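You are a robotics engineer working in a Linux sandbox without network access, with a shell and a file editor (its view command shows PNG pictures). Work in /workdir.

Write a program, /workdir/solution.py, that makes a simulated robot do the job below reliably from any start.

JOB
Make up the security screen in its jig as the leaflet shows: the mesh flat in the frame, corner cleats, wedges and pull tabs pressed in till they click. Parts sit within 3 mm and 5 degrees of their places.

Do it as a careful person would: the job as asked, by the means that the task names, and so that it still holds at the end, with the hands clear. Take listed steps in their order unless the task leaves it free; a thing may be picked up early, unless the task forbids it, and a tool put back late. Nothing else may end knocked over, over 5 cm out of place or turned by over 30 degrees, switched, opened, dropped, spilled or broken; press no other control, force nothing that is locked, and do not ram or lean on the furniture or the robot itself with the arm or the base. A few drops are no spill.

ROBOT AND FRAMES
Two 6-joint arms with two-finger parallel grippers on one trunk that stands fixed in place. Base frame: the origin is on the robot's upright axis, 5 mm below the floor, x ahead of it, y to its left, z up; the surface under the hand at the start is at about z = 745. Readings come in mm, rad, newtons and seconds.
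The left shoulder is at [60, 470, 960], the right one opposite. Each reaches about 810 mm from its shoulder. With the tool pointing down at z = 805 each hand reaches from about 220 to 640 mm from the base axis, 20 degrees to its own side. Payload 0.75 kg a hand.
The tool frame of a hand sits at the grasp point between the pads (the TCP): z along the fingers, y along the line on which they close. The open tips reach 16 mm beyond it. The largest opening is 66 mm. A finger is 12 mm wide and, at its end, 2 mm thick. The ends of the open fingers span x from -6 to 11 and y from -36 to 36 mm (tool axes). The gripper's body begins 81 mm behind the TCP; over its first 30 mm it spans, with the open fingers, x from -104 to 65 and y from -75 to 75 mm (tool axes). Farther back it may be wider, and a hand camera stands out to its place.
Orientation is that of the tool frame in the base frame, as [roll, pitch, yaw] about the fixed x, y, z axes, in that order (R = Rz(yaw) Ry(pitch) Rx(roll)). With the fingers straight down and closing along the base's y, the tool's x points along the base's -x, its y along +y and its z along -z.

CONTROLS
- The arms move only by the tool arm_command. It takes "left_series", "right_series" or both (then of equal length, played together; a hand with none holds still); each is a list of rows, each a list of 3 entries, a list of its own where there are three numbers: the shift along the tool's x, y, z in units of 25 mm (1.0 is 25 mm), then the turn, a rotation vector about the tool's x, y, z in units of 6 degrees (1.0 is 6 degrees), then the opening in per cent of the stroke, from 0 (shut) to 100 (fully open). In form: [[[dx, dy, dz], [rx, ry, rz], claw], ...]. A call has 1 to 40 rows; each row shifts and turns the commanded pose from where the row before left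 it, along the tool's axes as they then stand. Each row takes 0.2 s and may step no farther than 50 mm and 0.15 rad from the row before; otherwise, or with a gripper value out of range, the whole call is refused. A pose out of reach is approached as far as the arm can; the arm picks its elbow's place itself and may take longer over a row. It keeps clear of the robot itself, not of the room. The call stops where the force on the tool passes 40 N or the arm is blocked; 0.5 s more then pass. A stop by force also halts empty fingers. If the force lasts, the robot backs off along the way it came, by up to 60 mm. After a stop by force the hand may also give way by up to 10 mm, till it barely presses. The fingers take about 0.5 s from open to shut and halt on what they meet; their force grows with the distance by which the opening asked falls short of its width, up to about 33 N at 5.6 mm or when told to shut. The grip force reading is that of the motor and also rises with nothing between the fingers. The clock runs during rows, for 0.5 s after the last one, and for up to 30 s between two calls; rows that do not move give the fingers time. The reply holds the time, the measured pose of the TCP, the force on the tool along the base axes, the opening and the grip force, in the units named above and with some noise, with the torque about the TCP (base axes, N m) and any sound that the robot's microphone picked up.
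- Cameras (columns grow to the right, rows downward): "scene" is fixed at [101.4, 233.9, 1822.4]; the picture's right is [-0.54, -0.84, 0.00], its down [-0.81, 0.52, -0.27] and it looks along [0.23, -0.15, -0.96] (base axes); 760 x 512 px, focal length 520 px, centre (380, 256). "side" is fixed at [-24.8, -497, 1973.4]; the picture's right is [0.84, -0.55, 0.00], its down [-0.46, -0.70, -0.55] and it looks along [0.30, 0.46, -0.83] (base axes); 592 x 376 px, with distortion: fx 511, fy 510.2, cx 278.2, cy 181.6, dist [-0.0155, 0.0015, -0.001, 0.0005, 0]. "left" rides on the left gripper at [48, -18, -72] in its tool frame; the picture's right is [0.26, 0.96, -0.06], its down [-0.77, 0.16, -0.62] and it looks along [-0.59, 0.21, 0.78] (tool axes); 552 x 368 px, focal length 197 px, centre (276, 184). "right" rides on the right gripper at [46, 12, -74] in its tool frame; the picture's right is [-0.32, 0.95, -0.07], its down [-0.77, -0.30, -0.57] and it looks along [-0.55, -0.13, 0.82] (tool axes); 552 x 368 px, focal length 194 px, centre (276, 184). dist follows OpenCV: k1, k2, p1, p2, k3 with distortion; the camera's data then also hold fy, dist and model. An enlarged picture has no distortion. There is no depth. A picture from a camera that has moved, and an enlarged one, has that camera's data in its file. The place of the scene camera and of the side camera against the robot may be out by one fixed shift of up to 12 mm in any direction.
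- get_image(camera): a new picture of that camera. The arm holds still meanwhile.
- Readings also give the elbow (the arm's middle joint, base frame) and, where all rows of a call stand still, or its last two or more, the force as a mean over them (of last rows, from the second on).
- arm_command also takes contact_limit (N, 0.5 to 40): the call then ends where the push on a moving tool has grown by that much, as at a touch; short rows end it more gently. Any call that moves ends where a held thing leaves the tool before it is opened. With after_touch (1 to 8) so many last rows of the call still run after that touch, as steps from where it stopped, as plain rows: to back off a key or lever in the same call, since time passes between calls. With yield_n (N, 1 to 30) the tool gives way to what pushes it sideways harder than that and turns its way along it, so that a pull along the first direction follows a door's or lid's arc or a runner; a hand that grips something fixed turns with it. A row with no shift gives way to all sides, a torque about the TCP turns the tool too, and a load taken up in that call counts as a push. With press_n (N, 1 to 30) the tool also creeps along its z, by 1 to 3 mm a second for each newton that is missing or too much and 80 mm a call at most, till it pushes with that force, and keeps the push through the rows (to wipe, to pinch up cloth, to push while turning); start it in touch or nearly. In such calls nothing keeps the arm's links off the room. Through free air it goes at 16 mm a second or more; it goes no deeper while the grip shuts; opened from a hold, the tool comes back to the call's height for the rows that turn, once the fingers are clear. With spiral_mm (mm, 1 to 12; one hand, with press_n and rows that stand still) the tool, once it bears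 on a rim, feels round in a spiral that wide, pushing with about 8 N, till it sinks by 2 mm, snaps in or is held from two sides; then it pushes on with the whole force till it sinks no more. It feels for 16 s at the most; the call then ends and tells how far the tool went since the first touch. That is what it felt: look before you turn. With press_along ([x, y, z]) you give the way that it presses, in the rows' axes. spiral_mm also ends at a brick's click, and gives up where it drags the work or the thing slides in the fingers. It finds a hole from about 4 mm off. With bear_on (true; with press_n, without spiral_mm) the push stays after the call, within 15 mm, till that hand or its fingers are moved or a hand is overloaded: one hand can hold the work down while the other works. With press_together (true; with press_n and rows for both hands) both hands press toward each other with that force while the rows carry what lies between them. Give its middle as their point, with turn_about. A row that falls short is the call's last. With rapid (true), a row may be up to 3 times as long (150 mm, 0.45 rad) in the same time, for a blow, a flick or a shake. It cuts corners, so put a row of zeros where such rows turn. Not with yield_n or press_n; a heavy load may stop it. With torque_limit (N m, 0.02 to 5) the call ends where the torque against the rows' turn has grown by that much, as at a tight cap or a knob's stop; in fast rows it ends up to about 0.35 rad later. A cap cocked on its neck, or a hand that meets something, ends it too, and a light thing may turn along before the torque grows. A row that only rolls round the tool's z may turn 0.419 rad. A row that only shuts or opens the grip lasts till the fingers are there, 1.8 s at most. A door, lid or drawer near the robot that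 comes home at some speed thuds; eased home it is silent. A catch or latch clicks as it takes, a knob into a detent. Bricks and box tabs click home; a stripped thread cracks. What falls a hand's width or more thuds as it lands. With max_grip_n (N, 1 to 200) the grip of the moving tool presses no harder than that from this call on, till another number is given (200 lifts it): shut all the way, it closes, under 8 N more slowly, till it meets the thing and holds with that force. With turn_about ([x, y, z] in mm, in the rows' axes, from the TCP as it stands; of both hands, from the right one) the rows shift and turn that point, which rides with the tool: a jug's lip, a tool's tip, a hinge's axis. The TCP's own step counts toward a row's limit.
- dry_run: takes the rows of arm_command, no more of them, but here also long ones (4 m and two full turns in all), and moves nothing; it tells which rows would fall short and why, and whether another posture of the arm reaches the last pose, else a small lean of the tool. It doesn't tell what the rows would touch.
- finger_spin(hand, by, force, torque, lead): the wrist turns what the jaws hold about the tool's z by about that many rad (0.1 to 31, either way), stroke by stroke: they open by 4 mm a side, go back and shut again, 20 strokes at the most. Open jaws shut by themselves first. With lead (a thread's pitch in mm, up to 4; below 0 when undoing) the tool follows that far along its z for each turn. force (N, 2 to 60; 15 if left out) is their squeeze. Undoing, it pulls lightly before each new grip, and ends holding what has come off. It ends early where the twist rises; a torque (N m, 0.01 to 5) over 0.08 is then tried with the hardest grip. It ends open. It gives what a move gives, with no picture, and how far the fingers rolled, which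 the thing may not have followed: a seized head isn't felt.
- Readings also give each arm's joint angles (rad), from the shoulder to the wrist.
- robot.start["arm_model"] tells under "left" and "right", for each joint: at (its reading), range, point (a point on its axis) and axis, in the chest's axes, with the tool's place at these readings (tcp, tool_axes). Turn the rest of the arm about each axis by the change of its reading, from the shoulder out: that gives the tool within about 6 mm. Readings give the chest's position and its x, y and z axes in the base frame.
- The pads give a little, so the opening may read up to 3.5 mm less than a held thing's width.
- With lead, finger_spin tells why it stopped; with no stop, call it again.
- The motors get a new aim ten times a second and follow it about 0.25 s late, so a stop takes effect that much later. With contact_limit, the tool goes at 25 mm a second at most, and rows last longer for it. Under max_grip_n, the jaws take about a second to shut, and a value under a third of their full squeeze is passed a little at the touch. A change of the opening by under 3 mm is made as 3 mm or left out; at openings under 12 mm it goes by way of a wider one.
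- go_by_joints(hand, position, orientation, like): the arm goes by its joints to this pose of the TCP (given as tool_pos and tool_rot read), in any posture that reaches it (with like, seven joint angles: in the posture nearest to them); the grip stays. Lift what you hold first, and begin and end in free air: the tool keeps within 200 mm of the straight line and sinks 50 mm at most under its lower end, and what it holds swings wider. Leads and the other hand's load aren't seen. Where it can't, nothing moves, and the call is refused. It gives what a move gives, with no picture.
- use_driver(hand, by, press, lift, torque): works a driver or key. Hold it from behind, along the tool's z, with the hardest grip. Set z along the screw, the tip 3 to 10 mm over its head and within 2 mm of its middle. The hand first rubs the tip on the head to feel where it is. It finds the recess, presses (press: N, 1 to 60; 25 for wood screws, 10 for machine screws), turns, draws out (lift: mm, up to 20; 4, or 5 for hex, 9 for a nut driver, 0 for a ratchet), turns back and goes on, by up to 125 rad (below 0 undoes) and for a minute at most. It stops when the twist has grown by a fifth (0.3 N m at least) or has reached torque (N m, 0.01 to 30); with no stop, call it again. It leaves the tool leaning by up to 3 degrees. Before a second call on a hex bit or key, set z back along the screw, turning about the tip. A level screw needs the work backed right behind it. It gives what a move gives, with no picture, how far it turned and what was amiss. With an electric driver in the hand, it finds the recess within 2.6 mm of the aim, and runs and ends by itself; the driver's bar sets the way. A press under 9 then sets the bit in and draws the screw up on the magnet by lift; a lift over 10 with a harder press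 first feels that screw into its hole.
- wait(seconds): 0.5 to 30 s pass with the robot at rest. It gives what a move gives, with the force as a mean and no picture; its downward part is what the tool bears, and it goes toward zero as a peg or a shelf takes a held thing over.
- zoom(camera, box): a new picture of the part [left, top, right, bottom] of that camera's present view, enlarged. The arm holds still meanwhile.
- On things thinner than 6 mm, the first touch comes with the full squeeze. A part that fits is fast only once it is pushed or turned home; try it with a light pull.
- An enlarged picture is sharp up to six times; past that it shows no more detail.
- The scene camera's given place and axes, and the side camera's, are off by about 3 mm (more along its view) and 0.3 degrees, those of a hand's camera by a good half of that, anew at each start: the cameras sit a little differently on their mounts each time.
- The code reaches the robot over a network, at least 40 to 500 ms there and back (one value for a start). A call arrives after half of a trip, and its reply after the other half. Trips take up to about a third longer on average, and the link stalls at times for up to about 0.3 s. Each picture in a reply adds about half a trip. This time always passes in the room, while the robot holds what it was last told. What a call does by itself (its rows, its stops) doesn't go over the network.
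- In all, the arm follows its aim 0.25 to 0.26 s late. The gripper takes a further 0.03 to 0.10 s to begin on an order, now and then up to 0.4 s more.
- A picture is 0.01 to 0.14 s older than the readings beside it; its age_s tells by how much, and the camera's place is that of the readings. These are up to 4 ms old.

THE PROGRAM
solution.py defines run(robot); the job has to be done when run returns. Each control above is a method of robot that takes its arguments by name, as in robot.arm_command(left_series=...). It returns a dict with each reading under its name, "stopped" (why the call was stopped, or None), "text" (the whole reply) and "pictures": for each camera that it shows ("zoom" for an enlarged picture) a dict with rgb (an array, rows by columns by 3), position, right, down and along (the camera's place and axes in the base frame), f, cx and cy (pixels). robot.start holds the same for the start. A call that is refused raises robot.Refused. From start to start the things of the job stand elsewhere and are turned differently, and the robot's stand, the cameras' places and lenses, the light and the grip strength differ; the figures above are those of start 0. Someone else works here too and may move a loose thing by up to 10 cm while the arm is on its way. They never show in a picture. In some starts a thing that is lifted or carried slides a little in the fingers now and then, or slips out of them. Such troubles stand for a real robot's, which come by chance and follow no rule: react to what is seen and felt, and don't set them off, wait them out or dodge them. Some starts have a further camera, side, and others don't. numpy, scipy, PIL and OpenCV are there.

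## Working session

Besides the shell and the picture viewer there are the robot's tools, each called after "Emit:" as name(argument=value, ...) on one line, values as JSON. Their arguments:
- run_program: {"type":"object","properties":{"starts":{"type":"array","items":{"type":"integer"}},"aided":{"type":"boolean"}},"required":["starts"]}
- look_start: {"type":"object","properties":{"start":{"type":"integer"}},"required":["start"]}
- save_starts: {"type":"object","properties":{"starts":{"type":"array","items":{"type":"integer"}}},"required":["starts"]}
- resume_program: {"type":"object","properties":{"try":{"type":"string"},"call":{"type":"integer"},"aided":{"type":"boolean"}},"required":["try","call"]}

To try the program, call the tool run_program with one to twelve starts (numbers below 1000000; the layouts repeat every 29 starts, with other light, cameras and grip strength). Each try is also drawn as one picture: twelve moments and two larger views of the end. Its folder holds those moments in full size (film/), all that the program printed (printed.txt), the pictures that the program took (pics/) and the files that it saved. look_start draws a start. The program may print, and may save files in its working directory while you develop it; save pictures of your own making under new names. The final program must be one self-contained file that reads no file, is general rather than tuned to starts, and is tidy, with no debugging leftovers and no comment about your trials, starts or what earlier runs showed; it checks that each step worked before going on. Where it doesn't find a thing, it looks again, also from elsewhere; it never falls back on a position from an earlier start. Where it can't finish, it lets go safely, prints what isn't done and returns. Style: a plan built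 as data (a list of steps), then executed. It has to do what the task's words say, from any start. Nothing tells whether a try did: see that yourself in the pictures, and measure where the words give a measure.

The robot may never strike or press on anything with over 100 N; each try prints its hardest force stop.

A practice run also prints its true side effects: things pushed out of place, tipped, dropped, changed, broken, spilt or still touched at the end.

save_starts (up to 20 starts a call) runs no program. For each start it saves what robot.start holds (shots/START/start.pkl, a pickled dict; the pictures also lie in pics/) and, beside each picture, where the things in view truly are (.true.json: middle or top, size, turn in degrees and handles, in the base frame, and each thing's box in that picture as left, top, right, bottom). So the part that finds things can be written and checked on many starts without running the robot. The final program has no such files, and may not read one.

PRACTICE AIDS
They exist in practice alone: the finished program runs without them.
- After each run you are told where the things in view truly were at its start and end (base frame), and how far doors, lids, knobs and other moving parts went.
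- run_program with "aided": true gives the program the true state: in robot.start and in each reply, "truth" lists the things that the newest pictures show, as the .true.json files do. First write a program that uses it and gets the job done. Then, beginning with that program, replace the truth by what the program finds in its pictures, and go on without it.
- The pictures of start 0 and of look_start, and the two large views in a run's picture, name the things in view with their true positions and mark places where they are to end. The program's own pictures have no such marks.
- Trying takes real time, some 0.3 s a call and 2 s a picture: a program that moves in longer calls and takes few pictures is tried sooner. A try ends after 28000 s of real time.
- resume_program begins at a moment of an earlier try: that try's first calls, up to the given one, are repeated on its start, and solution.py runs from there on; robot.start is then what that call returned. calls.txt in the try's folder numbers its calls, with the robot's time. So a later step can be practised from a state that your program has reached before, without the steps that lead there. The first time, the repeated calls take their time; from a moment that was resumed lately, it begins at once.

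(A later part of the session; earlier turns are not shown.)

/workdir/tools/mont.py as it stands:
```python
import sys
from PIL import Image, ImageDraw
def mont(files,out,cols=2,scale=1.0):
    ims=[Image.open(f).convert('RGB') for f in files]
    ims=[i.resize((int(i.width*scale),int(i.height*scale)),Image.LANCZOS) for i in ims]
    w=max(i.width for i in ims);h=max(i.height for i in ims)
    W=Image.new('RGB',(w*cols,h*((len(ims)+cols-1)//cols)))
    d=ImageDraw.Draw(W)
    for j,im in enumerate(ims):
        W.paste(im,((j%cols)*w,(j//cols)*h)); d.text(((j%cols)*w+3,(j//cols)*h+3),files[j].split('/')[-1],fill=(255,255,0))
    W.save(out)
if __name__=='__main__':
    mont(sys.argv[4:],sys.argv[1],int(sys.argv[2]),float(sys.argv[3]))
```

Emit:
run_program(starts=[0])

```text
start 0: the program ran to its end; ended at 65 s after 62 calls; force stops 0; side effects: none; picture: runs/003_start0/film.png
truly, at the start (base frame, mm): long frame bar middle [675.0, 393.0, 752.0], turned 54.0 degrees; short frame bar middle [364.0, 419.0, 752.0], turned -74.0 degrees; long frame bar middle [510.0, 473.0, 752.0], turned -66.0 degrees; short frame bar middle [299.0, 354.0, 752.0], turned -75.0 degrees; steel mesh sheet middle [523.0, -199.0, 772.0], turned -80.0 degrees; corner cleat middle [291.0, 573.0, 753.0], turned 123.0 degrees; long mesh wedge middle [398.0, -228.0, 761.0], turned -85.0 degrees; corner cleat middle [224.0, 391.0, 753.0], turned 1.0 degrees; short mesh wedge middle [314.0, -235.0, 761.0], turned 95.0 degrees; pull tab middle [292.0, -8.0, 752.0], turned -11.0 degrees; corner cleat middle [287.0, 169.0, 753.0], turned 87.0 degrees; long mesh wedge middle [356.0, -231.0, 761.0], turned -85.0 degrees; corner cleat middle [252.0, 77.0, 753.0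], turned 25.0 degrees; short mesh wedge middle [473.0, -66.0, 752.0], turned 3.0 degrees; pull tab middle [294.0, -72.0, 752.0], turned -77.0 degrees; wedge board middle [335.0, -233.0, 753.0], turned -85.0 degrees
truly, at the end (base frame, mm): long frame bar middle [675.0, 393.0, 752.0], turned 54.0 degrees; short frame bar middle [364.0, 419.0, 752.0], turned -74.0 degrees; long frame bar middle [510.0, 473.0, 752.0], turned -66.0 degrees; short frame bar middle [299.0, 354.0, 752.0], turned -75.0 degrees; steel mesh sheet middle [523.0, -199.0, 772.0], turned -80.0 degrees; corner cleat middle [291.0, 573.0, 753.0], turned 123.0 degrees; long mesh wedge middle [398.0, -228.0, 761.0], turned -85.0 degrees; corner cleat middle [224.0, 391.0, 753.0], turned 1.0 degrees; short mesh wedge middle [314.0, -235.0, 761.0], turned 95.0 degrees; pull tab middle [292.0, -8.0, 752.0], turned -11.0 degrees; corner cleat middle [287.0, 169.0, 753.0], turned 87.0 degrees; long mesh wedge middle [356.0, -231.0, 761.0], turned -85.0 degrees; corner cleat middle [252.0, 77.0, 753.0], turned 25.0 degrees; short mesh wedge middle [473.0, -66.0, 752.0], turned 3.0 degrees; pull tab middle [294.0, -72.0, 752.0], turned -77.0 degrees; wedge board middle [335.0, -233.0, 753.0], turned -85.0 degrees
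8, -3.0] None [] 0.4s
left cmd [400. 350. 903.] err [-1.3  2.8 -4.8] [0.3 0.7 0.1] F [0.2, 0.8, -2.7] None [] 0.4s
left cmd [400. 350. 904.] err [-1.7  3.  -5.6] [0.3 0.8 0.1] F [-1.1, 0.2, -4.1] None [] 0.6s
left cmd [400. 350. 905.] err [-2.2  2.9 -5.7] [0.3 0.9 0.1] F [0.9, 1.4, -3.7] None [] 0.4s
left cmd [400. 350. 906.] err [-2.2  2.9 -6.7] [0.3 0.9 0.1] F [0.9, 0.9, -3.7] None [] 0.4s
left cmd [400. 350. 905.] err [-2.2  2.9 -5.7] [0.3 0.9 0.1] F [1.1, -0.3, -3.7] None [] 0.4s
left cmd [400. 350. 904.] err [-2.   2.9 -4.7] [0.3 0.8 0.1] F [2.6, 0.2, -2.6] None [] 0.4s
left cmd [400. 350. 903.] err [-1.7  2.7 -3.8] [0.3 0.7 0.1] F [1.1, 0.1, -2.9] None [] 0.4s
left cmd [400. 350. 902.] err [-1.2  2.5 -2.8] [0.2 0.5 0.1] F [0.1, 1.1, -1.8] None [] 0.6s
left cmd [400. 350. 901.] err [-0.4  2.5 -1.8] [0.1 0.3 0.1] F [1.2, -0.9, -1.4] None [] 0.4s
left cmd [400. 350. 900.] err [ 0.1  2.3 -0.8] [0.1 0.2 0.1] F [-0.5, 1.2, -0.3] None [] 0.4s
pic left [('left', (368, 552, 3))] 0.4s
taken
left cmd [400. 350. 810.] err [5.1 0.4 5.5] [-0.2 -0.8 -0. ] F [1.9, 0.8, 2.5] None [] 0.7s
pic left [('left', (368, 552, 3))] 0.4s
left cmd [430. 120. 850.] err [ 0.7  5.6 -0.6] [ 0.5 -0.2 -0.2] F [-5.5, 5.5, 0.9] None [] 1.2s
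pic left [('left', (368, 552, 3))] 0.6s
left cmd [430. 120. 810.] err [4.4 1.9 4.5] [ 0.1 -0.7 -0.1] F [1.3, -0.8, 1.5] None [] 0.6s
pic left [('left', (368, 552, 3))] 0.4s
left cmd [430. 120. 850.] err [ -0.2   6.9 -14.7] [1.8 1.  0.5] F [0.8, 0.0, -3.5] None [] 1.2s
pic left [('left', (368, 552, 3))] 0.5s
left cmd [430. 120. 850.] err [  0.8   6.  -12.1] [1.4 0.7 0.4] F [2.5, -1.5, -3.9] None [] 1.1s
pic left [('left', (368, 552, 3))] 0.6s
left cmd [430. 120. 850.] err [  1.6   4.4 -10.3] [ 1.1  0.5 -0.1] F [4.4, -3.7, -2.4] None [] 2.5s
pic left [('left', (368, 552, 3))] 0.6s
left cmd [430. 120. 850.] err [ 0.9  0.4 -4.9] [ 1.  -0.  -0.1] F [3.5, -3.0, -1.7] None [] 1.3s
pic left [('left', (368, 552, 3))] 0.4s
left cmd [430. 120. 850.] err [ 1.   4.7 -0.7] [0.4 0.3 0.2] F [-3.0, 4.7, 1.1] None [] 1.0s
pic left [('left', (368, 552, 3))] 0.5s
left cmd [ 300.  600. 1000.] err [-1.5 -2.1 -2.3] [-0.6 -0.3 -0.1] F [-3.2, -2.6, -2.3] None [] 2.1s
pic scene [('scene', (512, 760, 3))] 0.8s
pic side [('side', (376, 592, 3))] 0.6s
pic left [('zoom', (368, 552, 3))] 0.4s
2.76 times; it has an f, cx and cy of its own
left hand would fall short: row 1 (row 1: the arm is stretched; short by 452.0 mm and 0.0 rad; no clear posture reaches the last pose from here)
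```

```bash
cd /workdir; ls runs runs/003*; cat runs/003*/printed.txt
```

```text
runs:
002_start3
003_start0

runs/003_start0:
calls.txt
film
film.png
log.pkl
pics
printed.txt
solution.py
right cmd [ 300. -450. 1000.] err [0.9 0.9 0.2] [ 0.8 -0.3 -0.3] F [4.6, 1.0, 0.4] None [] 1.8s
time: 3.4
left_tool_pos: [433.2, 403.9, 1076.9]
left_tool_rot: [3.138, -0.019, -3.14]
left_force: [1.2, -0.1, 1.1]
left_torque: [-0.03, -0.04, -0.01]
left_grip_width: 65.9
left_gripper_force: 0.1
left_joint angles: [0.175, 0.082, 0.0, 1.414, 0.0, 1.667, 0.175]
left_elbow: [143.0, 455.0, 1254.0]
right_tool_pos: [300.9, -449.1, 1000.2]
right_tool_rot: [3.128, 0.006, 3.136]
right_force: [4.6, 1.0, 0.4]
right_torque: [0.02, -0.07, -0.09]
right_grip_width: 65.9
right_gripper_force: 0.1
right_joint angles: [0.075, -0.37, 0.0, 2.147, 0.014, 1.36, 0.075]
right_elbow: [6.9, -474.1, 1260.9]
right joints allow a turn about the tool's z of: [2.967, -2.967]
chest position: [-0.1, -0.1, 960.0]
chest axes: [[1.0, 0.0, 0.0], [0.0, 1.0, 0.0], [0.0, 0.0, 1.0]]
left cmd [400. 350. 900.] err [3.7 1.  4.4] [ 0.  -0.5  0. ] F [0.9, -0.4, 2.4] None [] 1.1s
left cmd [400. 350. 900.] err [2.9 0.9 2.8] [-0.1 -0.4  0.1] F [2.4, -0.6, 1.4] None [] 0.6s
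left cmd [400. 350. 900.] err [2.9 0.9 2.8] [-0.1 -0.4  0.1] F [2.3, -0.7, 1.4] None [] 0.8s
left cmd [401. 350. 900.] err [1.9 0.9 2.8] [-0.1 -0.4  0.1] F [-0.8, 0.4, 1.4] None [] 0.4s
left cmd [402. 350. 900.] err [0.4 0.8 2. ] [-0.1 -0.3  0.1] F [-2.8, 0.8, 0.9] None [] 0.4s
left cmd [403. 350. 900.] err [-0.7  1.   1. ] [ 0.  -0.2  0.1] F [-5.3, 1.2, 0.4] None [] 0.5s
left cmd [404. 350. 900.] err [-1.5  0.9  0.7] [-0.  -0.1  0.1] F [-5.4, 1.9, -0.4] None [] 0.6s
left cmd [405. 350. 900.] err [-2.4  0.9  0.7] [-0.  -0.1  0.1] F [-5.5, 2.3, -0.2] None [] 0.5s
left cmd [406. 350. 900.] err [-1.9  0.4  0.5] [-0.  -0.1  0.1] F [-6.6, 1.4, 0.1] None [] 0.4s
left cmd [405. 350. 900.] err [-1.2  0.5  0.5] [-0.  -0.   0.1] F [-4.2, 1.7, 0.0] None [] 0.4s
left cmd [404. 350. 900.] err [-0.2  0.5  0.6] [-0.  -0.   0.1] F [0.3, -0.2, 0.0] None [] 0.4s
left cmd [403. 350. 900.] err [1.4 0.3 0.6] [-0.  -0.2  0.1] F [2.1, -0.5, 1.8] None [] 0.4s
left cmd [402. 350. 900.] err [2.5 0.2 0.5] [-0.1 -0.2  0.1] F [3.2, -1.1, 1.6] None [] 0.6s
left cmd [401. 350. 900.] err [ 2.6  0.7 -0.4] [-0.  -0.   0.1] F [3.9, -0.7, -0.1] None [] 0.4s
left cmd [400. 350. 900.] err [ 2.1  0.8 -1.7] [0.1 0.1 0.1] F [4.8, -1.6, -0.3] None [] 0.4s
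left cmd [400. 351. 900.] err [ 2.1 -0.2 -1.7] [0.1 0.1 0.1] F [5.5, -1.6, -0.9] None [] 0.4s
left cmd [400. 352. 900.] err [ 2.1 -1.1 -1.7] [0.1 0.1 0.1] F [5.3, -2.3, -1.0] None [] 0.4s
left cmd [400. 353. 900.] err [ 1.4 -1.6 -1.6] [ 0.1  0.2 -0. ] F [6.3, -4.0, -1.6] None [] 0.4s
left cmd [400. 354. 900.] err [ 0.8 -1.8 -1.9] [0.1 0.3 0. ] F [5.3, -2.9, -1.4] None [] 0.6s
left cmd [400. 355. 900.] err [ 0.4 -2.6 -1.9] [0.1 0.2 0. ] F [4.6, -2.1, -1.0] None [] 0.5s
left cmd [400. 356. 900.] err [ 0.8 -2.8 -2.1] [0.1 0.2 0. ] F [4.8, -2.0, -1.3] None [] 0.4s
left cmd [400. 355. 900.] err [ 0.9 -1.6 -2.1] [0.1 0.2 0. ] F [4.3, -3.2, -0.5] None [] 0.4s
left cmd [400. 354. 900.] err [ 1.3 -0.8 -2.1] [-0.   0.1 -0. ] F [3.7, -1.2, 0.3] None [] 0.4s
left cmd [400. 353. 900.] err [ 1.4  0.3 -2.1] [-0.  0. -0.] F [3.3, -1.4, -0.5] None [] 0.4s
left cmd [400. 352. 900.] err [ 1.4  1.3 -2.1] [-0.  0. -0.] F [4.2, -0.8, 0.3] None [] 0.6s
left cmd [400. 351. 900.] err [ 1.   2.4 -2.1] [0.1 0.1 0.1] F [1.0, 0.0, -1.6] None [] 0.4s
left cmd [400. 350. 900.] err [ 0.5  2.1 -1.9] [0.1 0.1 0.1] F [0.1, 0.1, -1.0] None [] 0.4s
left cmd [400. 350. 901.] err [ 0.1  2.2 -2.8] [0.1 0.3 0.1] F [2.9, 0.0, -2.3] None [] 0.4s
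left cmd [400. 350. 902.] err [-0.7  2.5 -4. ] [0.2 0.5 0.1] F [1.2, 0.8, -3.0] None [] 0.4s
left cmd [400. 350. 903.] err [-1.3  2.8 -4.8] [0.3 0.7 0.1] F [0.2, 0.8, -2.7] None [] 0.4s
left cmd [400. 350. 904.] err [-1.7  3.  -5.6] [0.3 0.8 0.1] F [-1.1, 0.2, -4.1] None [] 0.6s
left cmd [400. 350. 905.] err [-2.2  2.9 -5.7] [0.3 0.9 0.1] F [0.9, 1.4, -3.7] None [] 0.4s
left cmd [400. 350. 906.] err [-2.2  2.9 -6.7] [0.3 0.9 0.1] F [0.9, 0.9, -3.7] None [] 0.4s
left cmd [400. 350. 905.] err [-2.2  2.9 -5.7] [0.3 0.9 0.1] F [1.1, -0.3, -3.7] None [] 0.4s
left cmd [400. 350. 904.] err [-2.   2.9 -4.7] [0.3 0.8 0.1] F [2.6, 0.2, -2.6] None [] 0.4s
left cmd [400. 350. 903.] err [-1.7  2.7 -3.8] [0.3 0.7 0.1] F [1.1, 0.1, -2.9] None [] 0.4s
left cmd [400. 350. 902.] err [-1.2  2.5 -2.8] [0.2 0.5 0.1] F [0.1, 1.1, -1.8] None [] 0.6s
left cmd [400. 350. 901.] err [-0.4  2.5 -1.8] [0.1 0.3 0.1] F [1.2, -0.9, -1.4] None [] 0.4s
left cmd [400. 350. 900.] err [ 0.1  2.3 -0.8] [0.1 0.2 0.1] F [-0.5, 1.2, -0.3] None [] 0.4s
pic left [('left', (368, 552, 3))] 0.4s
taken
left cmd [400. 350. 810.] err [5.1 0.4 5.5] [-0.2 -0.8 -0. ] F [1.9, 0.8, 2.5] None [] 0.7s
pic left [('left', (368, 552, 3))] 0.4s
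left cmd [430. 120. 850.] err [ 0.7  5.6 -0.6] [ 0.5 -0.2 -0.2] F [-5.5, 5.5, 0.9] None [] 1.2s
pic left [('left', (368, 552, 3))] 0.6s
left cmd [430. 120. 810.] err [4.4 1.9 4.5] [ 0.1 -0.7 -0.1] F [1.3, -0.8, 1.5] None [] 0.6s
pic left [('left', (368, 552, 3))] 0.4s
left cmd [430. 120. 850.] err [ -0.2   6.9 -14.7] [1.8 1.  0.5] F [0.8, 0.0, -3.5] None [] 1.2s
pic left [('left', (368, 552, 3))] 0.5s
left cmd [430. 120. 850.] err [  0.8   6.  -12.1] [1.4 0.7 0.4] F [2.5, -1.5, -3.9] None [] 1.1s
pic left [('left', (368, 552, 3))] 0.6s
left cmd [430. 120. 850.] err [  1.6   4.4 -10.3] [ 1.1  0.5 -0.1] F [4.4, -3.7, -2.4] None [] 2.5s
pic left [('left', (368, 552, 3))] 0.6s
left cmd [430. 120. 850.] err [ 0.9  0.4 -4.9] [ 1.  -0.  -0.1] F [3.5, -3.0, -1.7] None [] 1.3s
pic left [('left', (368, 552, 3))] 0.4s
left cmd [430. 120. 850.] err [ 1.   4.7 -0.7] [0.4 0.3 0.2] F [-3.0, 4.7, 1.1] None [] 1.0s
pic left [('left', (368, 552, 3))] 0.5s
left cmd [ 300.  600. 1000.] err [-1.5 -2.1 -2.3] [-0.6 -0.3 -0.1] F [-3.2, -2.6, -2.3] None [] 2.1s
pic scene [('scene', (512, 760, 3))] 0.8s
pic side [('side', (376, 592, 3))] 0.6s
pic left [('zoom', (368, 552, 3))] 0.4s
2.76 times; it has an f, cx and cy of its own
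left hand would fall short: row 1 (row 1: the arm is stretched; short by 452.0 mm and 0.0 rad; no clear posture reaches the last pose from here)
```

```bash
cd /workdir; P=runs/003_start0/pics; ls $P/*.png | tr '\n' ' '; python3 tools/mont.py /tmp/m1.png 3 1 $(ls $P/0[4-6]*_left.png | head -9)
```

```text
runs/003_start0/pics/000_left.png runs/003_start0/pics/000_right.png runs/003_start0/pics/000_scene.png runs/003_start0/pics/000_side.png runs/003_start0/pics/048_left.png runs/003_start0/pics/050_left.png runs/003_start0/pics/053_left.png runs/003_start0/pics/055_left.png runs/003_start0/pics/057_left.png runs/003_start0/pics/060_left.png runs/003_start0/pics/063_left.png runs/003_start0/pics/065_left.png runs/003_start0/pics/067_left.png runs/003_start0/pics/070_scene.png runs/003_start0/pics/071_side.png runs/003_start0/pics/072_zoom.png 
```

View /tmp/m1.png

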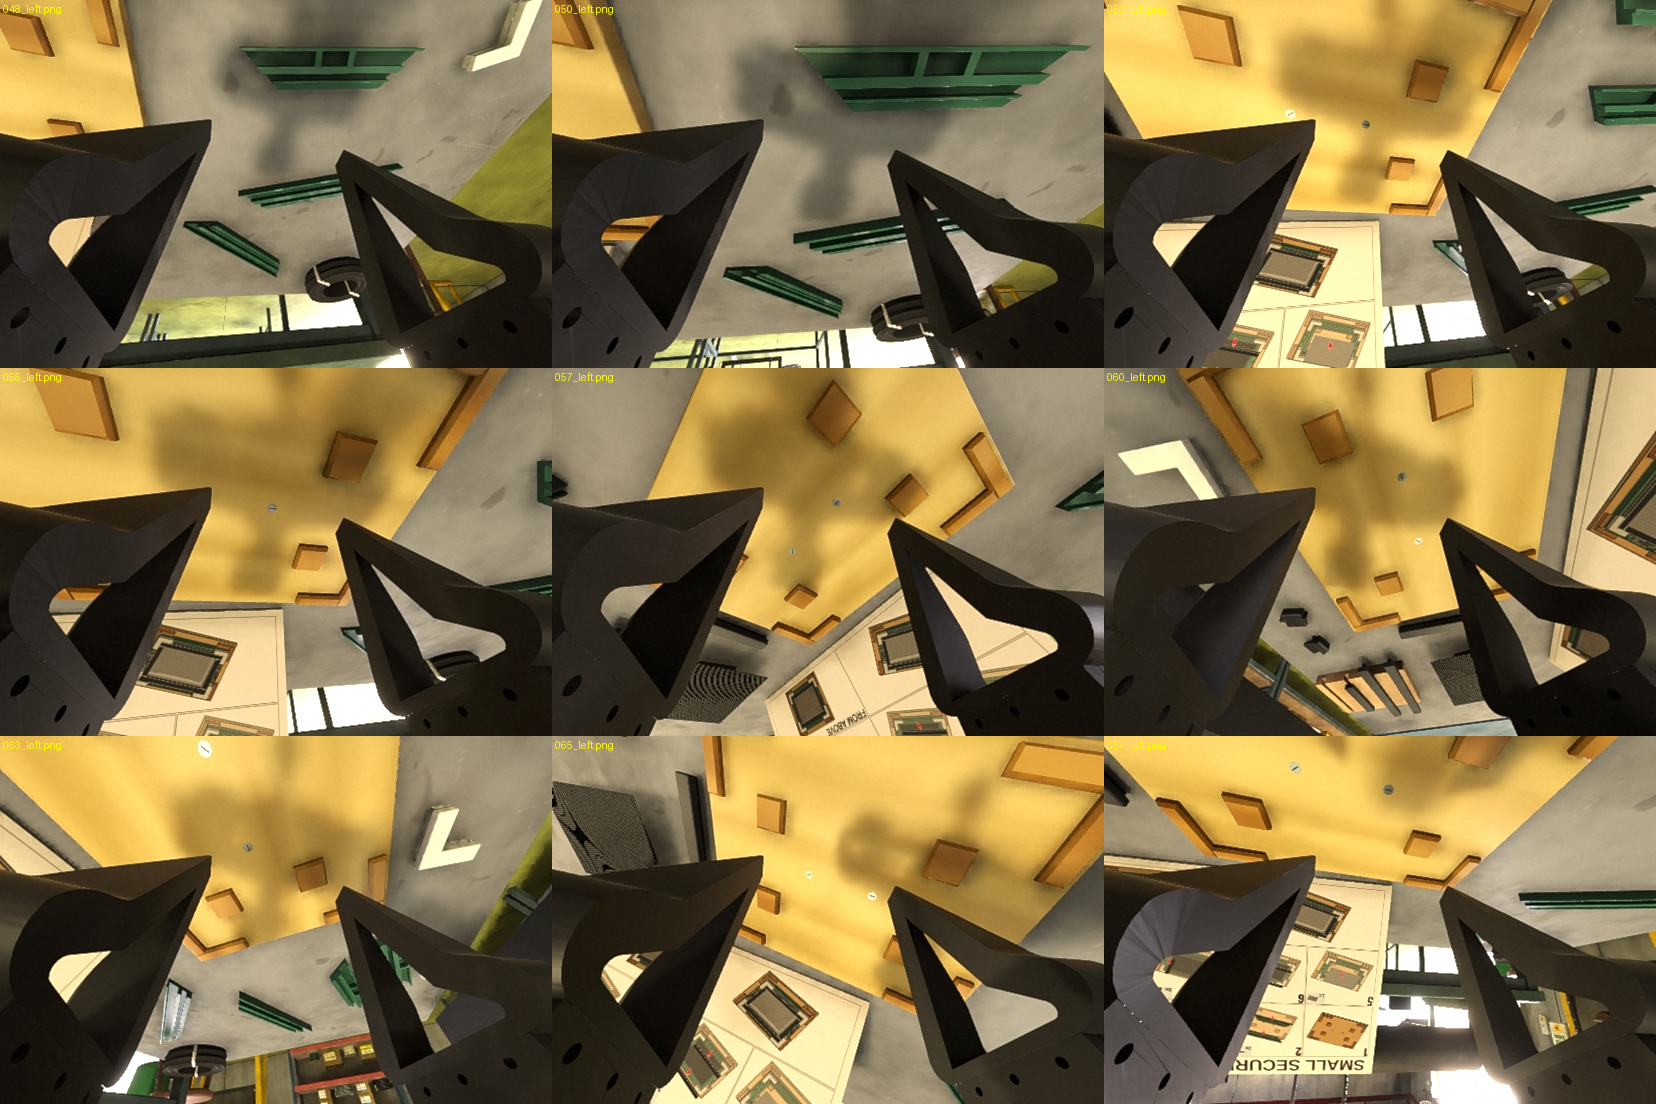

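```bash
cd /workdir; mkdir -p dev; cat > dev/lib0.py <<'E'
import numpy as np, time, pickle
from scipy.spatial.transform import Rotation as Ro
LOG=[]
def Rx(a): c,s=np.cos(a),np.sin(a); return np.array([[1,0,0],[0,c,-s],[0,s,c]])
def Ry(a): c,s=np.cos(a),np.sin(a); return np.array([[c,0,s],[0,1,0],[-s,0,c]])
def Rz(a): c,s=np.cos(a),np.sin(a); return np.array([[c,-s,0],[s,c,0],[0,0,1]])
rad=np.radians
D=np.diag([-1.,1,-1])
SH={'left':np.array([60,470,960.]),'right':np.array([60,-470,960.])}
L1=305.85;A1=0.196;L2=300.;L3=199.75
def fk(h,q):
    R0=Rz(q[0]); e=SH[h]+R0@Ry(q[1]+A1)@[0,0,L1]; R2=R0@Ry(q[1]+q[2]); w=e+R2@[0,0,L2]
    R=R2@Rz(q[3])@Ry(q[4])@Rz(q[5]); return w+R@[0,0,L3],R
def ik(h,p,R):
    w=p-R[:,2]*L3-SH[h]; q0=np.arctan2(w[1],w[0]); r=np.hypot(w[0],w[1]); d=np.linalg.norm(w)
    b=np.arccos((d*d-L1*L1-L2*L2)/(2*L1*L2)); u=np.arctan2(r,w[2])-np.arctan2(L2*np.sin(b),L1+L2*np.cos(b))
    M=(Rz(q0)@Ry(u+b)).T@R
    return np.array([q0,u-A1,b+A1,np.arctan2(M[1,2],M[0,2]),np.arccos(M[2,2]),np.arctan2(M[2,1],-M[2,0])])
class B:
    def __init__(s,robot):
        s.r=robot; st=robot.start; s.last=st
        s.cmd={h:s.meas(h) for h in SH}; s.claw={h:100 for h in SH}
    def meas(s,h): return np.array(s.last[h+'_tool_pos']),Ro.from_euler('xyz',s.last[h+'_tool_rot']).as_matrix()
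    def move(s,h,p,R,claw=None,tail=0,step=45,quiet=True,n=None,**kw):
        p0,R0=s.cmd[h]; p=np.array(p,float)
        if claw is not None: s.claw[h]=claw
        claw=s.claw[h]
        rv=Ro.from_matrix(R0.T@R).as_rotvec()
        n=n or int(max(1,np.ceil(np.linalg.norm(p-p0)/step),np.ceil(np.linalg.norm(rv)/0.145)))
        rows=[];Rc=R0
        for i in range(n):
            rows.append([list(Rc.T@(p-p0)/n/25),list(np.degrees(rv)/n/6),claw]); Rc=Rc@Ro.from_rotvec(rv/n).as_matrix()
        rows+=[[[0,0,0],[0,0,0],claw]]*tail
        r=s.last=s.r.arm_command(**{h+'_series':rows},**kw)
        s.cmd[h]=(p,R)
        pm,Rm=s.meas(h)
        if not quiet or r['stopped']: print(h,'cmd',p.round(1),'err',(pm-p).round(1),np.degrees(Ro.from_matrix(Rm@R.T).as_rotvec()).round(1),'F',r[h+'_force'],r['stopped'])
        LOG.append(('move',h,p,R,{k:v for k,v in r.items() if k!='pictures'}))
        return r
    def zoom_at(s,c,X,k,ref=None):
        if ref is None: ref=s.r.get_image(camera=c)['pictures'][c]
        d=np.array(X)-ref['position']; z=d@ref['along']; u=ref['cx']+ref['f']*(d@ref['right'])/z; v=ref['cy']+ref['f']*(d@ref['down'])/z
        H,W=ref['rgb'].shape[:2]; w,hh=W/k/2,H/k/2
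        u=np.clip(u,w,W-w); v=np.clip(v,hh,H-hh)
        return s.r.zoom(camera=c,box=[u-w,v-hh,u+w,v+hh])
E
cat dev/lib0.py - > solution.py <<'E'
def run(robot):
    b=B(robot)
    b.move('right',[300,-600,1050],D)
    b.move('left',[300,700,1050],D)
    P=robot.start['pictures']
    for c in ('scene','side'):
        for X,k in [([450,110,757],3.2),([380,200,757],6),([380,20,757],6),([520,200,757],6),([520,20,757],6),([675,393,752],5),([510,473,752],5),([364,419,752],6),([299,354,752],6),([270,120,753],6),([292,-40,752],6),([473,-66,752],6),([335,-233,757],4.5),([523,-199,772],5)]:
            b.zoom_at(c,X,k,P[c])
    def view(h,X,az,dist,k,z=800):
        d=np.array([np.cos(rad(az)),np.sin(rad(az)),0])
        p=np.array(X)-d*dist; p[2]=z
        R=Rz(rad(az))@D
        q=ik(h,p,R)
        if not np.all(np.isfinite(q)) or abs(q[5])>2.9 or q[1]>1.13: print('skip',X,az); return
        p0,R0=b.cmd[h]
        b.move(h,[p0[0],p0[1],840],R0)
        b.last=robot.go_by_joints(hand=h,position=[p[0],p[1],850],orientation=list(Ro.from_matrix(R).as_euler('xyz')))
        b.cmd[h]=(np.array([p[0],p[1],850]),R)
        print(b.last['time'],b.meas(h)[0]-b.cmd[h][0])
        b.move(h,p,R,tail=1,quiet=False)
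        b.zoom_at(h,X,k)
    view('left',[342,495,752],-74,25,3,790)
    view('left',[386,343,752],106,25,3,790)
    view('left',[364,419,752],16,-10,3,790)
    view('left',[287,169,753],-40,40,3,785)
    view('left',[287,169,753],-100,40,3,785)
    view('left',[287,169,753],-150,40,3,785)
    view('left',[360,220,760],-85,40,3,790)
    b.move('left',[300,500,950],D)
    view('right',[294,-72,752],103,25,4,790)
    view('right',[294,-72,752],13,25,4,785)
    view('right',[294,-72,752],193,25,4,785)
    view('right',[294,-72,752],60,-25,3,785)
    view('right',[416,-69,752],3,45,4,785)
    view('right',[440,-69,752],70,55,3,790)
    view('right',[347,-128,761],-85,45,3,790)
    view('right',[523,-199,765],100,130,2.5,780)
    pickle.dump(LOG,open('log.pkl','wb'))
E
```

```text
(no output)
```

Emit:
run_program(starts=[0], aided=true)

```text
start 0: the program ran to its end; ended at 92 s after 106 calls; force stops 0; side effects: none; picture: runs/004_start0/film.png
truly, at the start (base frame, mm): long frame bar middle [675.0, 393.0, 752.0], turned 54.0 degrees; short frame bar middle [364.0, 419.0, 752.0], turned -74.0 degrees; long frame bar middle [510.0, 473.0, 752.0], turned -66.0 degrees; short frame bar middle [299.0, 354.0, 752.0], turned -75.0 degrees; steel mesh sheet middle [523.0, -199.0, 772.0], turned -80.0 degrees; corner cleat middle [291.0, 573.0, 753.0], turned 123.0 degrees; long mesh wedge middle [398.0, -228.0, 761.0], turned -85.0 degrees; corner cleat middle [224.0, 391.0, 753.0], turned 1.0 degrees; short mesh wedge middle [314.0, -235.0, 761.0], turned 95.0 degrees; pull tab middle [292.0, -8.0, 752.0], turned -11.0 degrees; corner cleat middle [287.0, 169.0, 753.0], turned 87.0 degrees; long mesh wedge middle [356.0, -231.0, 761.0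], turned -85.0 degrees; corner cleat middle [252.0, 77.0, 753.0], turned 25.0 degrees; short mesh wedge middle [473.0, -66.0, 752.0], turned 3.0 degrees; pull tab middle [294.0, -72.0, 752.0], turned -77.0 degrees; wedge board middle [335.0, -233.0, 753.0], turned -85.0 degrees
truly, at the end (base frame, mm): long frame bar middle [675.0, 393.0, 752.0], turned 54.0 degrees; short frame bar middle [364.0, 419.0, 752.0], turned -74.0 degrees; long frame bar middle [510.0, 473.0, 752.0], turned -66.0 degrees; short frame bar middle [299.0, 354.0, 752.0], turned -75.0 degrees; steel mesh sheet middle [525.0, -196.0, 772.0], turned -75.0 degrees; corner cleat middle [291.0, 573.0, 753.0], turned 123.0 degrees; long mesh wedge middle [398.0, -228.0, 761.0], turned -85.0 degrees; corner cleat middle [224.0, 391.0, 753.0], turned 1.0 degrees; short mesh wedge middle [314.0, -235.0, 761.0], turned 95.0 degrees; pull tab middle [292.0, -8.0, 752.0], turned -11.0 degrees; corner cleat middle [287.0, 169.0, 753.0], turned 87.0 degrees; long mesh wedge middle [356.0, -231.0, 761.0], turned -85.0 degrees; corner cleat middle [252.0, 77.0, 753.0], turned 25.0 degrees; short mesh wedge middle [473.0, -66.0, 752.0], turned 3.0 degrees; pull tab middle [294.0, -72.0, 752.0], turned -77.0 degrees; mesh rest middle [528.0, -199.0, 758.0], turned -74.0 degrees
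15.2 [-2.2090661  0.9684576 -4.9      ]
left cmd [335.1 519.  790. ] err [-1.8  1.  -0.8] [0.1 0.1 0.6] F [0.7, 1.6, 2.6] None
21.6 [-4.7909339  4.8315424 -5.7      ]
left cmd [392.9 319.  790. ] err [-0.1  2.5 -2.2] [ 0.   0.3 -0. ] F [1.4, -0.6, 2.1] None
26.6 [-2.91261696 -1.55637356 -7.1       ]
left cmd [373.6 421.8 790. ] err [-1.4 -1.7 -1.1] [ 0.1  0.4 -0.2] F [1.7, -1.1, 1.7] None
31.1 [-1.75822228  6.18849561 -5.3       ]
left cmd [256.4 194.7 785. ] err [ 0.2  3.1 -1.4] [0.1 0.1 0.8] F [1.2, -0.9, 2.8] None
35.6 [-6.34592711  3.70768988 -7.4       ]
left cmd [293.9 208.4 785. ] err [-2.7 -0.5 -1.7] [ 0.2  0.2 -0. ] F [-0.6, -1.8, 2.3] None
40.0 [-5.74101615  3.4        -6.2       ]
left cmd [321.6 189.  785. ] err [-2.3 -0.2 -2.4] [0.3 0.4 0. ] F [1.0, -0.6, 2.4] None
44.3 [-3.71377029  0.55221208 -9.1       ]
left cmd [356.5 259.8 790. ] err [-2.1 -0.7 -2.2] [ 0.2  0.3 -0.5] F [0.4, -0.4, 2.3] None
53.0 [-2.42377636 -6.24074838 -7.8       ]
right cmd [299.6 -96.4 790. ] err [ 0.7 -2.1 -3.5] [-0.4  0.4 -0.4] F [-0.3, 0.8, 1.9] None
57.9 [ -2.54074838  -8.77622364 -16.5       ]
right cmd [269.6 -77.6 785. ] err [ 1.6 -1.8 -3.8] [-0.4  0.2 -0.2] F [0.8, 1.1, 2.2] None
63.9 [-6.05925162 -3.92377636 -8.1       ]
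right cmd [318.4 -66.4 785. ] err [-3.4  0.1 -3.9] [-0.7  0.3  0. ] F [1.0, 1.5, 2.4] None
69.2 [ -2.          -8.75063509 -17.7       ]
right cmd [306.5 -50.3 785. ] err [ 1.4 -3.4 -4.4] [-0.4  0.1 -0.1] F [0.5, 1.2, 1.9] None
73.5 [-5.46167094 -4.24488197 -9.        ]
right cmd [371.1 -71.4 785. ] err [-2.9 -0.6 -5.2] [-0.2  0.4  0.5] F [1.0, 2.3, 2.2] None
78.1 [ -7.48889212  -4.31690586 -20.1       ]
right cmd [ 421.2 -120.7  790. ] err [-2.5  0.5 -3.8] [-0.5  0.5 -0. ] F [1.0, 0.9, 3.8] None
83.9 [ -0.47799158  -4.52876141 -15.8       ]
right cmd [343.1 -83.2 790. ] err [ 0.9 -2.6 -4. ] [-0.4  0.4 -0. ] F [1.6, 0.8, 2.1] None
90.4 [-6.3742631   0.82500789 -8.9       ]
right cmd [ 545.6 -327.   780. ] err [-3.4  1.4 -4.7] [-0.3  0.7 -0.1] F [1.4, 1.2, 2.3] None
```

```bash
cd /workdir; P=runs/004_start0/pics; Z=($(ls $P/*_zoom.png)); echo ${#Z[@]}; python3 tools/mont.py /tmp/m1.png 3 1 ${Z[@]:28:9};  python3 tools/mont.py /tmp/m2.png 3 1 ${Z[@]:37:9}
```

```text
43
```

View /tmp/m1.png

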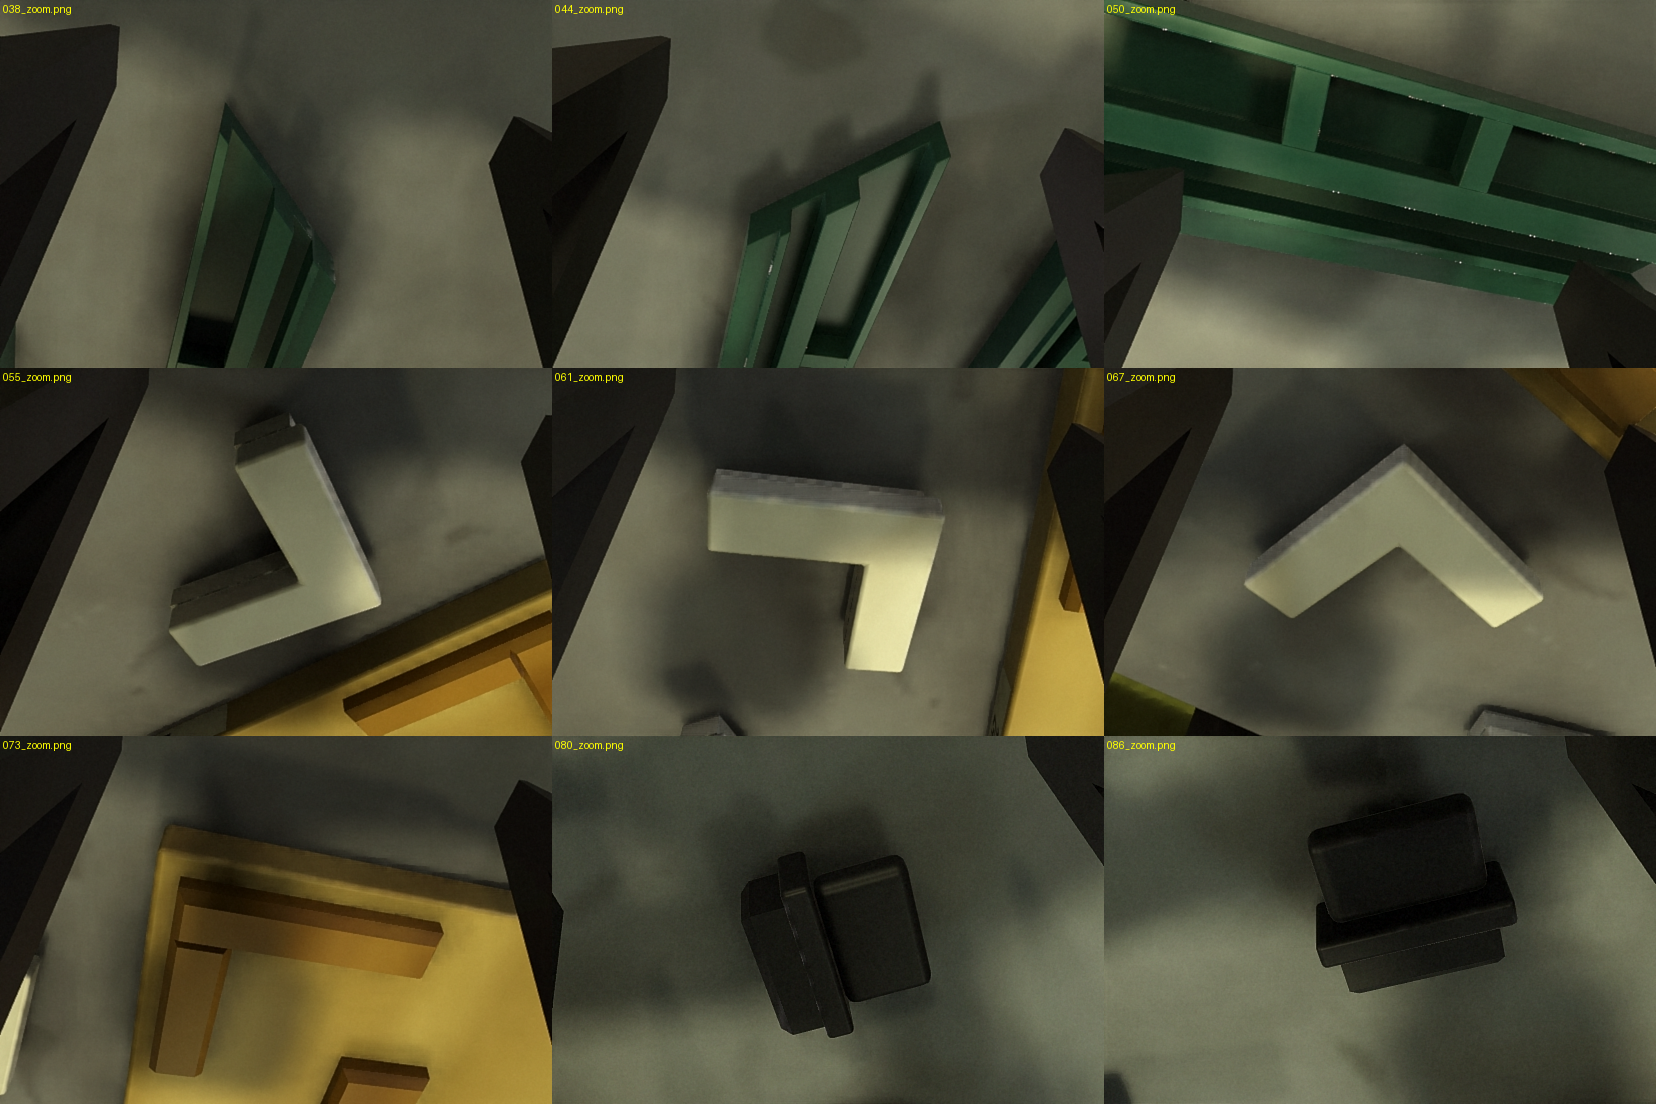

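View /tmp/m2.png

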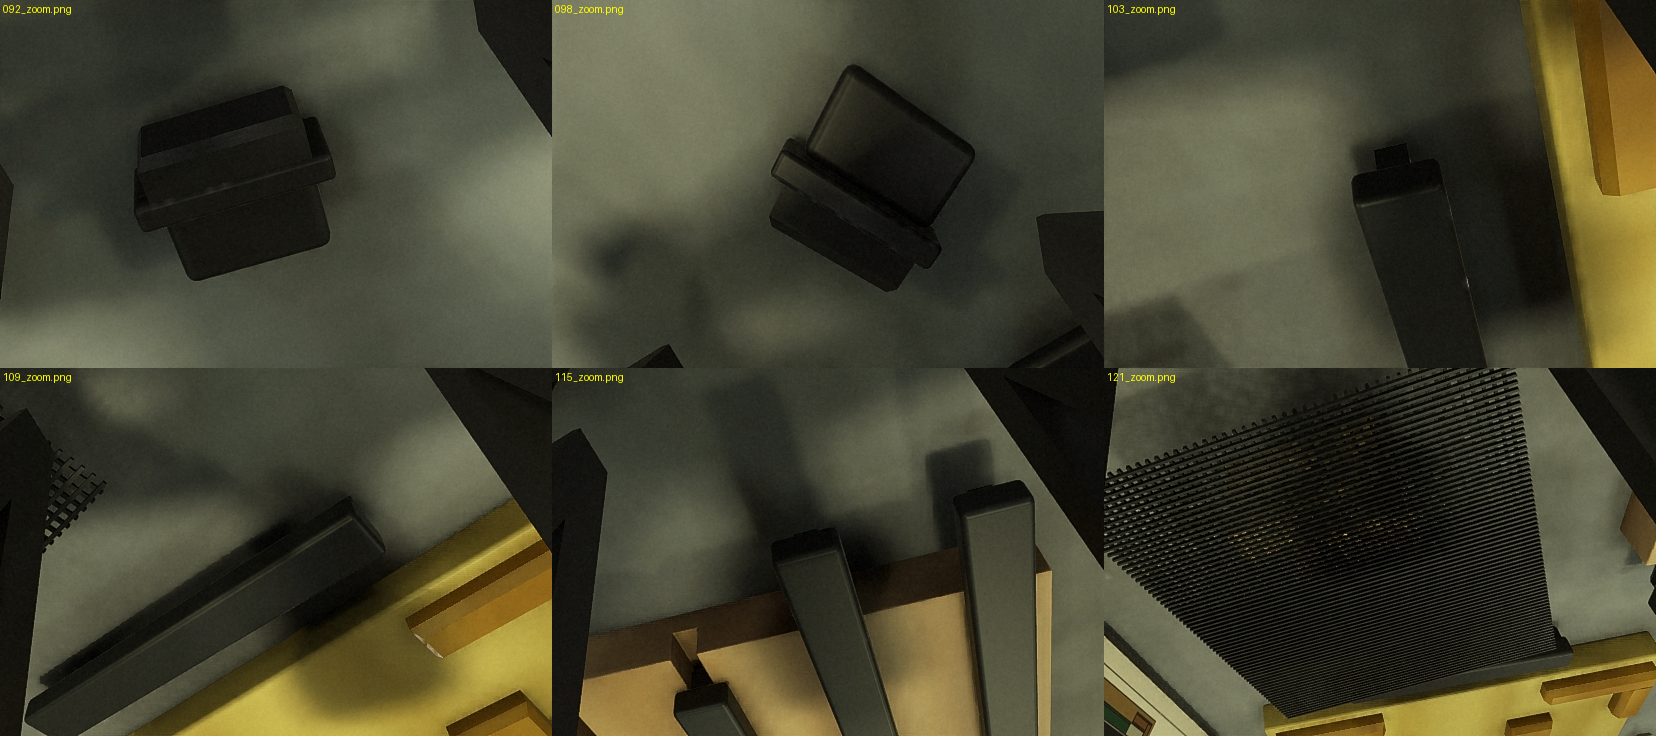

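```bash
cd /workdir; cat dev/lib0.py - > solution.py <<'E'
def run(robot):
    b=B(robot)
    def goj(h,p,R):
        b.last=robot.go_by_joints(hand=h,position=[float(x) for x in p],orientation=list(Ro.from_matrix(R).as_euler('xyz')))
        b.cmd[h]=(np.array(p,float),R)
    def show(h,o,X,yaw,yaws,zg,k=3,offs=None):
        R=Rz(rad(yaw))@D
        sg=1 if o=='left' else -1
        goj(o,[330,sg*260,930],Rz(rad(-90*sg))@Ry(rad(-45))@D)
        goj(h,[X[0],X[1],850],R)
        p=np.array([X[0],X[1],zg+25.]); b.move(h,p,R,step=15); e=b.meas(h)[0]-p
        p=np.array([X[0],X[1],zg])-e; b.move(h,p,R,step=6,quiet=False); robot.zoom(camera=h,box=[126,60,426,260])
        r=b.move(h,p,R,claw=0,tail=3,quiet=False); print(r[h+'_grip_width'],r[h+'_gripper_force']); robot.zoom(camera=h,box=[126,60,426,260])
        b.move(h,p+[0,0,100],R); robot.get_image(camera=h)
        for i,y in enumerate(yaws):
            off=offs[i] if offs else 0
            goj(h,[330,-sg*off,935],Rz(rad(y))@D)
            b.move(o,[330,sg*110,920],b.cmd[o][1],tail=1)
            b.zoom_at(o,b.meas(h)[0]+[0,sg*off,-14],k)
        b.move(o,[330,sg*260,930],b.cmd[o][1])
        goj(h,p+[0,0,100],R); b.move(h,p,R,step=10); b.move(h,p,R,claw=100,tail=2); b.move(h,p+[0,0,100],R)
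        b.move(h,[330,-sg*260,930],R)
    show('right','left',[473,-66],3,[0,90,100],766,4,[-30,30,30])
    show('right','left',[294,-72],13,[0,45,90,180],763,3.5,[-30]*4)
    show('left','right',[290,165],-3,[-3,-45,-93,-180],767,3,[-20]*4)
    show('left','right',[364,419],-74,[-90,-80,-100,-120],765,3,[60,60,60,50])
    goj('left',[350,350,900],D); goj('right',[350,-350,900],D)
    for h in ('left','right'):
        q0=ik(h,*b.cmd[h])
        for j in range(6):
            a=[.005,.005,.005,.012,.012,.012][j]
            q=q0.copy()
            for d in [4,4,1,1,-1,-1,-1,-1,-1,-1,-1,-1,-4,-4,-1,1,1,1,1,1,1,1]:
                q[j]+=a*d; b.move(h,*fk(h,q))
    pickle.dump(LOG,open('log.pkl','wb'))
E
```

```text
(no output)
```

Emit:
run_program(starts=[0], aided=true)

```text
start 0: the program crashed; ended at 47 s after 45 calls; force stops 0; side effects: ss tab3 is still touched; picture: runs/005_start0/film.png
truly, at the start (base frame, mm): long frame bar middle [675.0, 393.0, 752.0], turned 54.0 degrees; short frame bar middle [364.0, 419.0, 752.0], turned -74.0 degrees; long frame bar middle [510.0, 473.0, 752.0], turned -66.0 degrees; short frame bar middle [299.0, 354.0, 752.0], turned -75.0 degrees; steel mesh sheet middle [523.0, -199.0, 772.0], turned -80.0 degrees; corner cleat middle [291.0, 573.0, 753.0], turned 123.0 degrees; long mesh wedge middle [398.0, -228.0, 761.0], turned -85.0 degrees; corner cleat middle [224.0, 391.0, 753.0], turned 1.0 degrees; short mesh wedge middle [314.0, -235.0, 761.0], turned 95.0 degrees; pull tab middle [292.0, -8.0, 752.0], turned -11.0 degrees; corner cleat middle [287.0, 169.0, 753.0], turned 87.0 degrees; long mesh wedge middle [356.0, -231.0, 761.0], turned -85.0 degrees; corner cleat middle [252.0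, 77.0, 753.0], turned 25.0 degrees; short mesh wedge middle [473.0, -66.0, 752.0], turned 3.0 degrees; pull tab middle [294.0, -72.0, 752.0], turned -77.0 degrees; wedge board middle [335.0, -233.0, 753.0], turned -85.0 degrees
truly, at the end (base frame, mm): long frame bar middle [675.0, 393.0, 752.0], turned 54.0 degrees; short frame bar middle [364.0, 419.0, 752.0], turned -74.0 degrees; long frame bar middle [510.0, 473.0, 752.0], turned -66.0 degrees; short frame bar middle [299.0, 354.0, 752.0], turned -75.0 degrees; steel mesh sheet middle [524.0, -201.0, 772.0], turned -79.0 degrees; corner cleat middle [291.0, 573.0, 753.0], turned 123.0 degrees; long mesh wedge middle [398.0, -228.0, 761.0], turned -85.0 degrees; corner cleat middle [224.0, 391.0, 753.0], turned 1.0 degrees; short mesh wedge middle [314.0, -235.0, 761.0], turned 95.0 degrees; pull tab middle [292.0, -8.0, 752.0], turned -11.0 degrees; corner cleat middle [287.0, 169.0, 753.0], turned 87.0 degrees; long mesh wedge middle [356.0, -231.0, 761.0], turned -85.0 degrees; corner cleat middle [252.0, 77.0, 753.0], turned 25.0 degrees; short mesh wedge middle [473.0, -69.0, 751.0], turned 6.0 degrees; pull tab middle [335.0, 22.0, 914.0], turned -47.0 degrees; wedge board middle [335.0, -233.0, 753.0], turned -85.0 degrees
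right cmd [472.7 -62.5 772.5] err [-2.2 -6.9 -4.4] [-1.   1.2 -0.4] F [-9.7, -10.6, 9.0] None
right cmd [472.7 -62.5 772.5] err [ -2.4  -6.7 -11.4] [-1.1  1.  -0.3] F [-10.5, -9.3, 3.1] None
16.1 32.4
right cmd [294.3 -69.5 766.4] err [-1.3 -6.  -4.4] [-0.9  0.6  0.1] F [-2.0, -4.2, 5.2] None
right cmd [294.3 -69.5 766.4] err [-1.9 -5.1 -5.3] [-0.8  0.6  0.1] F [-0.1, -2.1, 4.4] None
30.8 32.8
Traceback (most recent call last):
  File "solution.py", line 69, in run
    show('right','left',[294,-72],13,[0,45,90,180],763,3.5,[-30]*4)
    ~~~~^^^^^^^^^^^^^^^^^^^^^^^^^^^^^^^^^^^^^^^^^^^^^^^^^^^^^^^^^^^
  File "solution.py", line 62, in show
    goj(h,[330,-sg*off,935],Rz(rad(y))@D)
    ~~~^^^^^^^^^^^^^^^^^^^^^^^^^^^^^^^^^^
  File "solution.py", line 49, in goj
    b.last=robot.go_by_joints(hand=h,position=[float(x) for x in p],orientation=list(Ro.from_matrix(R).as_euler('xyz')))
           ~~~~~~~~~~~~~~~~~~^^^^^^^^^^^^^^^^^^^^^^^^^^^^^^^^^^^^^^^^^^^^^^^^^^^^^^^^^^^^^^^^^^^^^^^^^^^^^^^^^^^^^^^^^^^
Refused: it found no way there; nothing moved
```

```bash
cd /workdir; sed -i "/show('right','left'/d; s/\[-3,-45,-93,-180\]/[-3,-45,-93]/" solution.py; cat > tools/mont.py <<'E'
import sys,os
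import numpy as np
from PIL import Image, ImageDraw
def mont(files,out,cols=2,scale=1.0,g=1.0):
    ims=[Image.open(f).convert('RGB') for f in files]
    if g!=1: ims=[Image.fromarray((255*(np.array(i)/255.)**g).astype('uint8')) for i in ims]
    ims=[i.resize((int(i.width*scale),int(i.height*scale)),Image.LANCZOS) for i in ims]
    w=max(i.width for i in ims);h=max(i.height for i in ims)
    W=Image.new('RGB',(w*cols,h*((len(ims)+cols-1)//cols)))
    d=ImageDraw.Draw(W)
    for j,im in enumerate(ims):
        W.paste(im,((j%cols)*w,(j//cols)*h)); d.text(((j%cols)*w+3,(j//cols)*h+3),files[j].split('/')[-1],fill=(255,255,0))
    W.save(out)
if __name__=='__main__':
    mont(sys.argv[4:],sys.argv[1],int(sys.argv[2]),float(sys.argv[3]),float(os.environ.get('G',1)))
E
P=runs/005_start0/pics; Z=($(ls $P/*_zoom.png)); echo ${#Z[@]}; G=0.6 python3 tools/mont.py /tmp/m1.png 3 1 ${Z[@]:1:9}
```

```text
9
```

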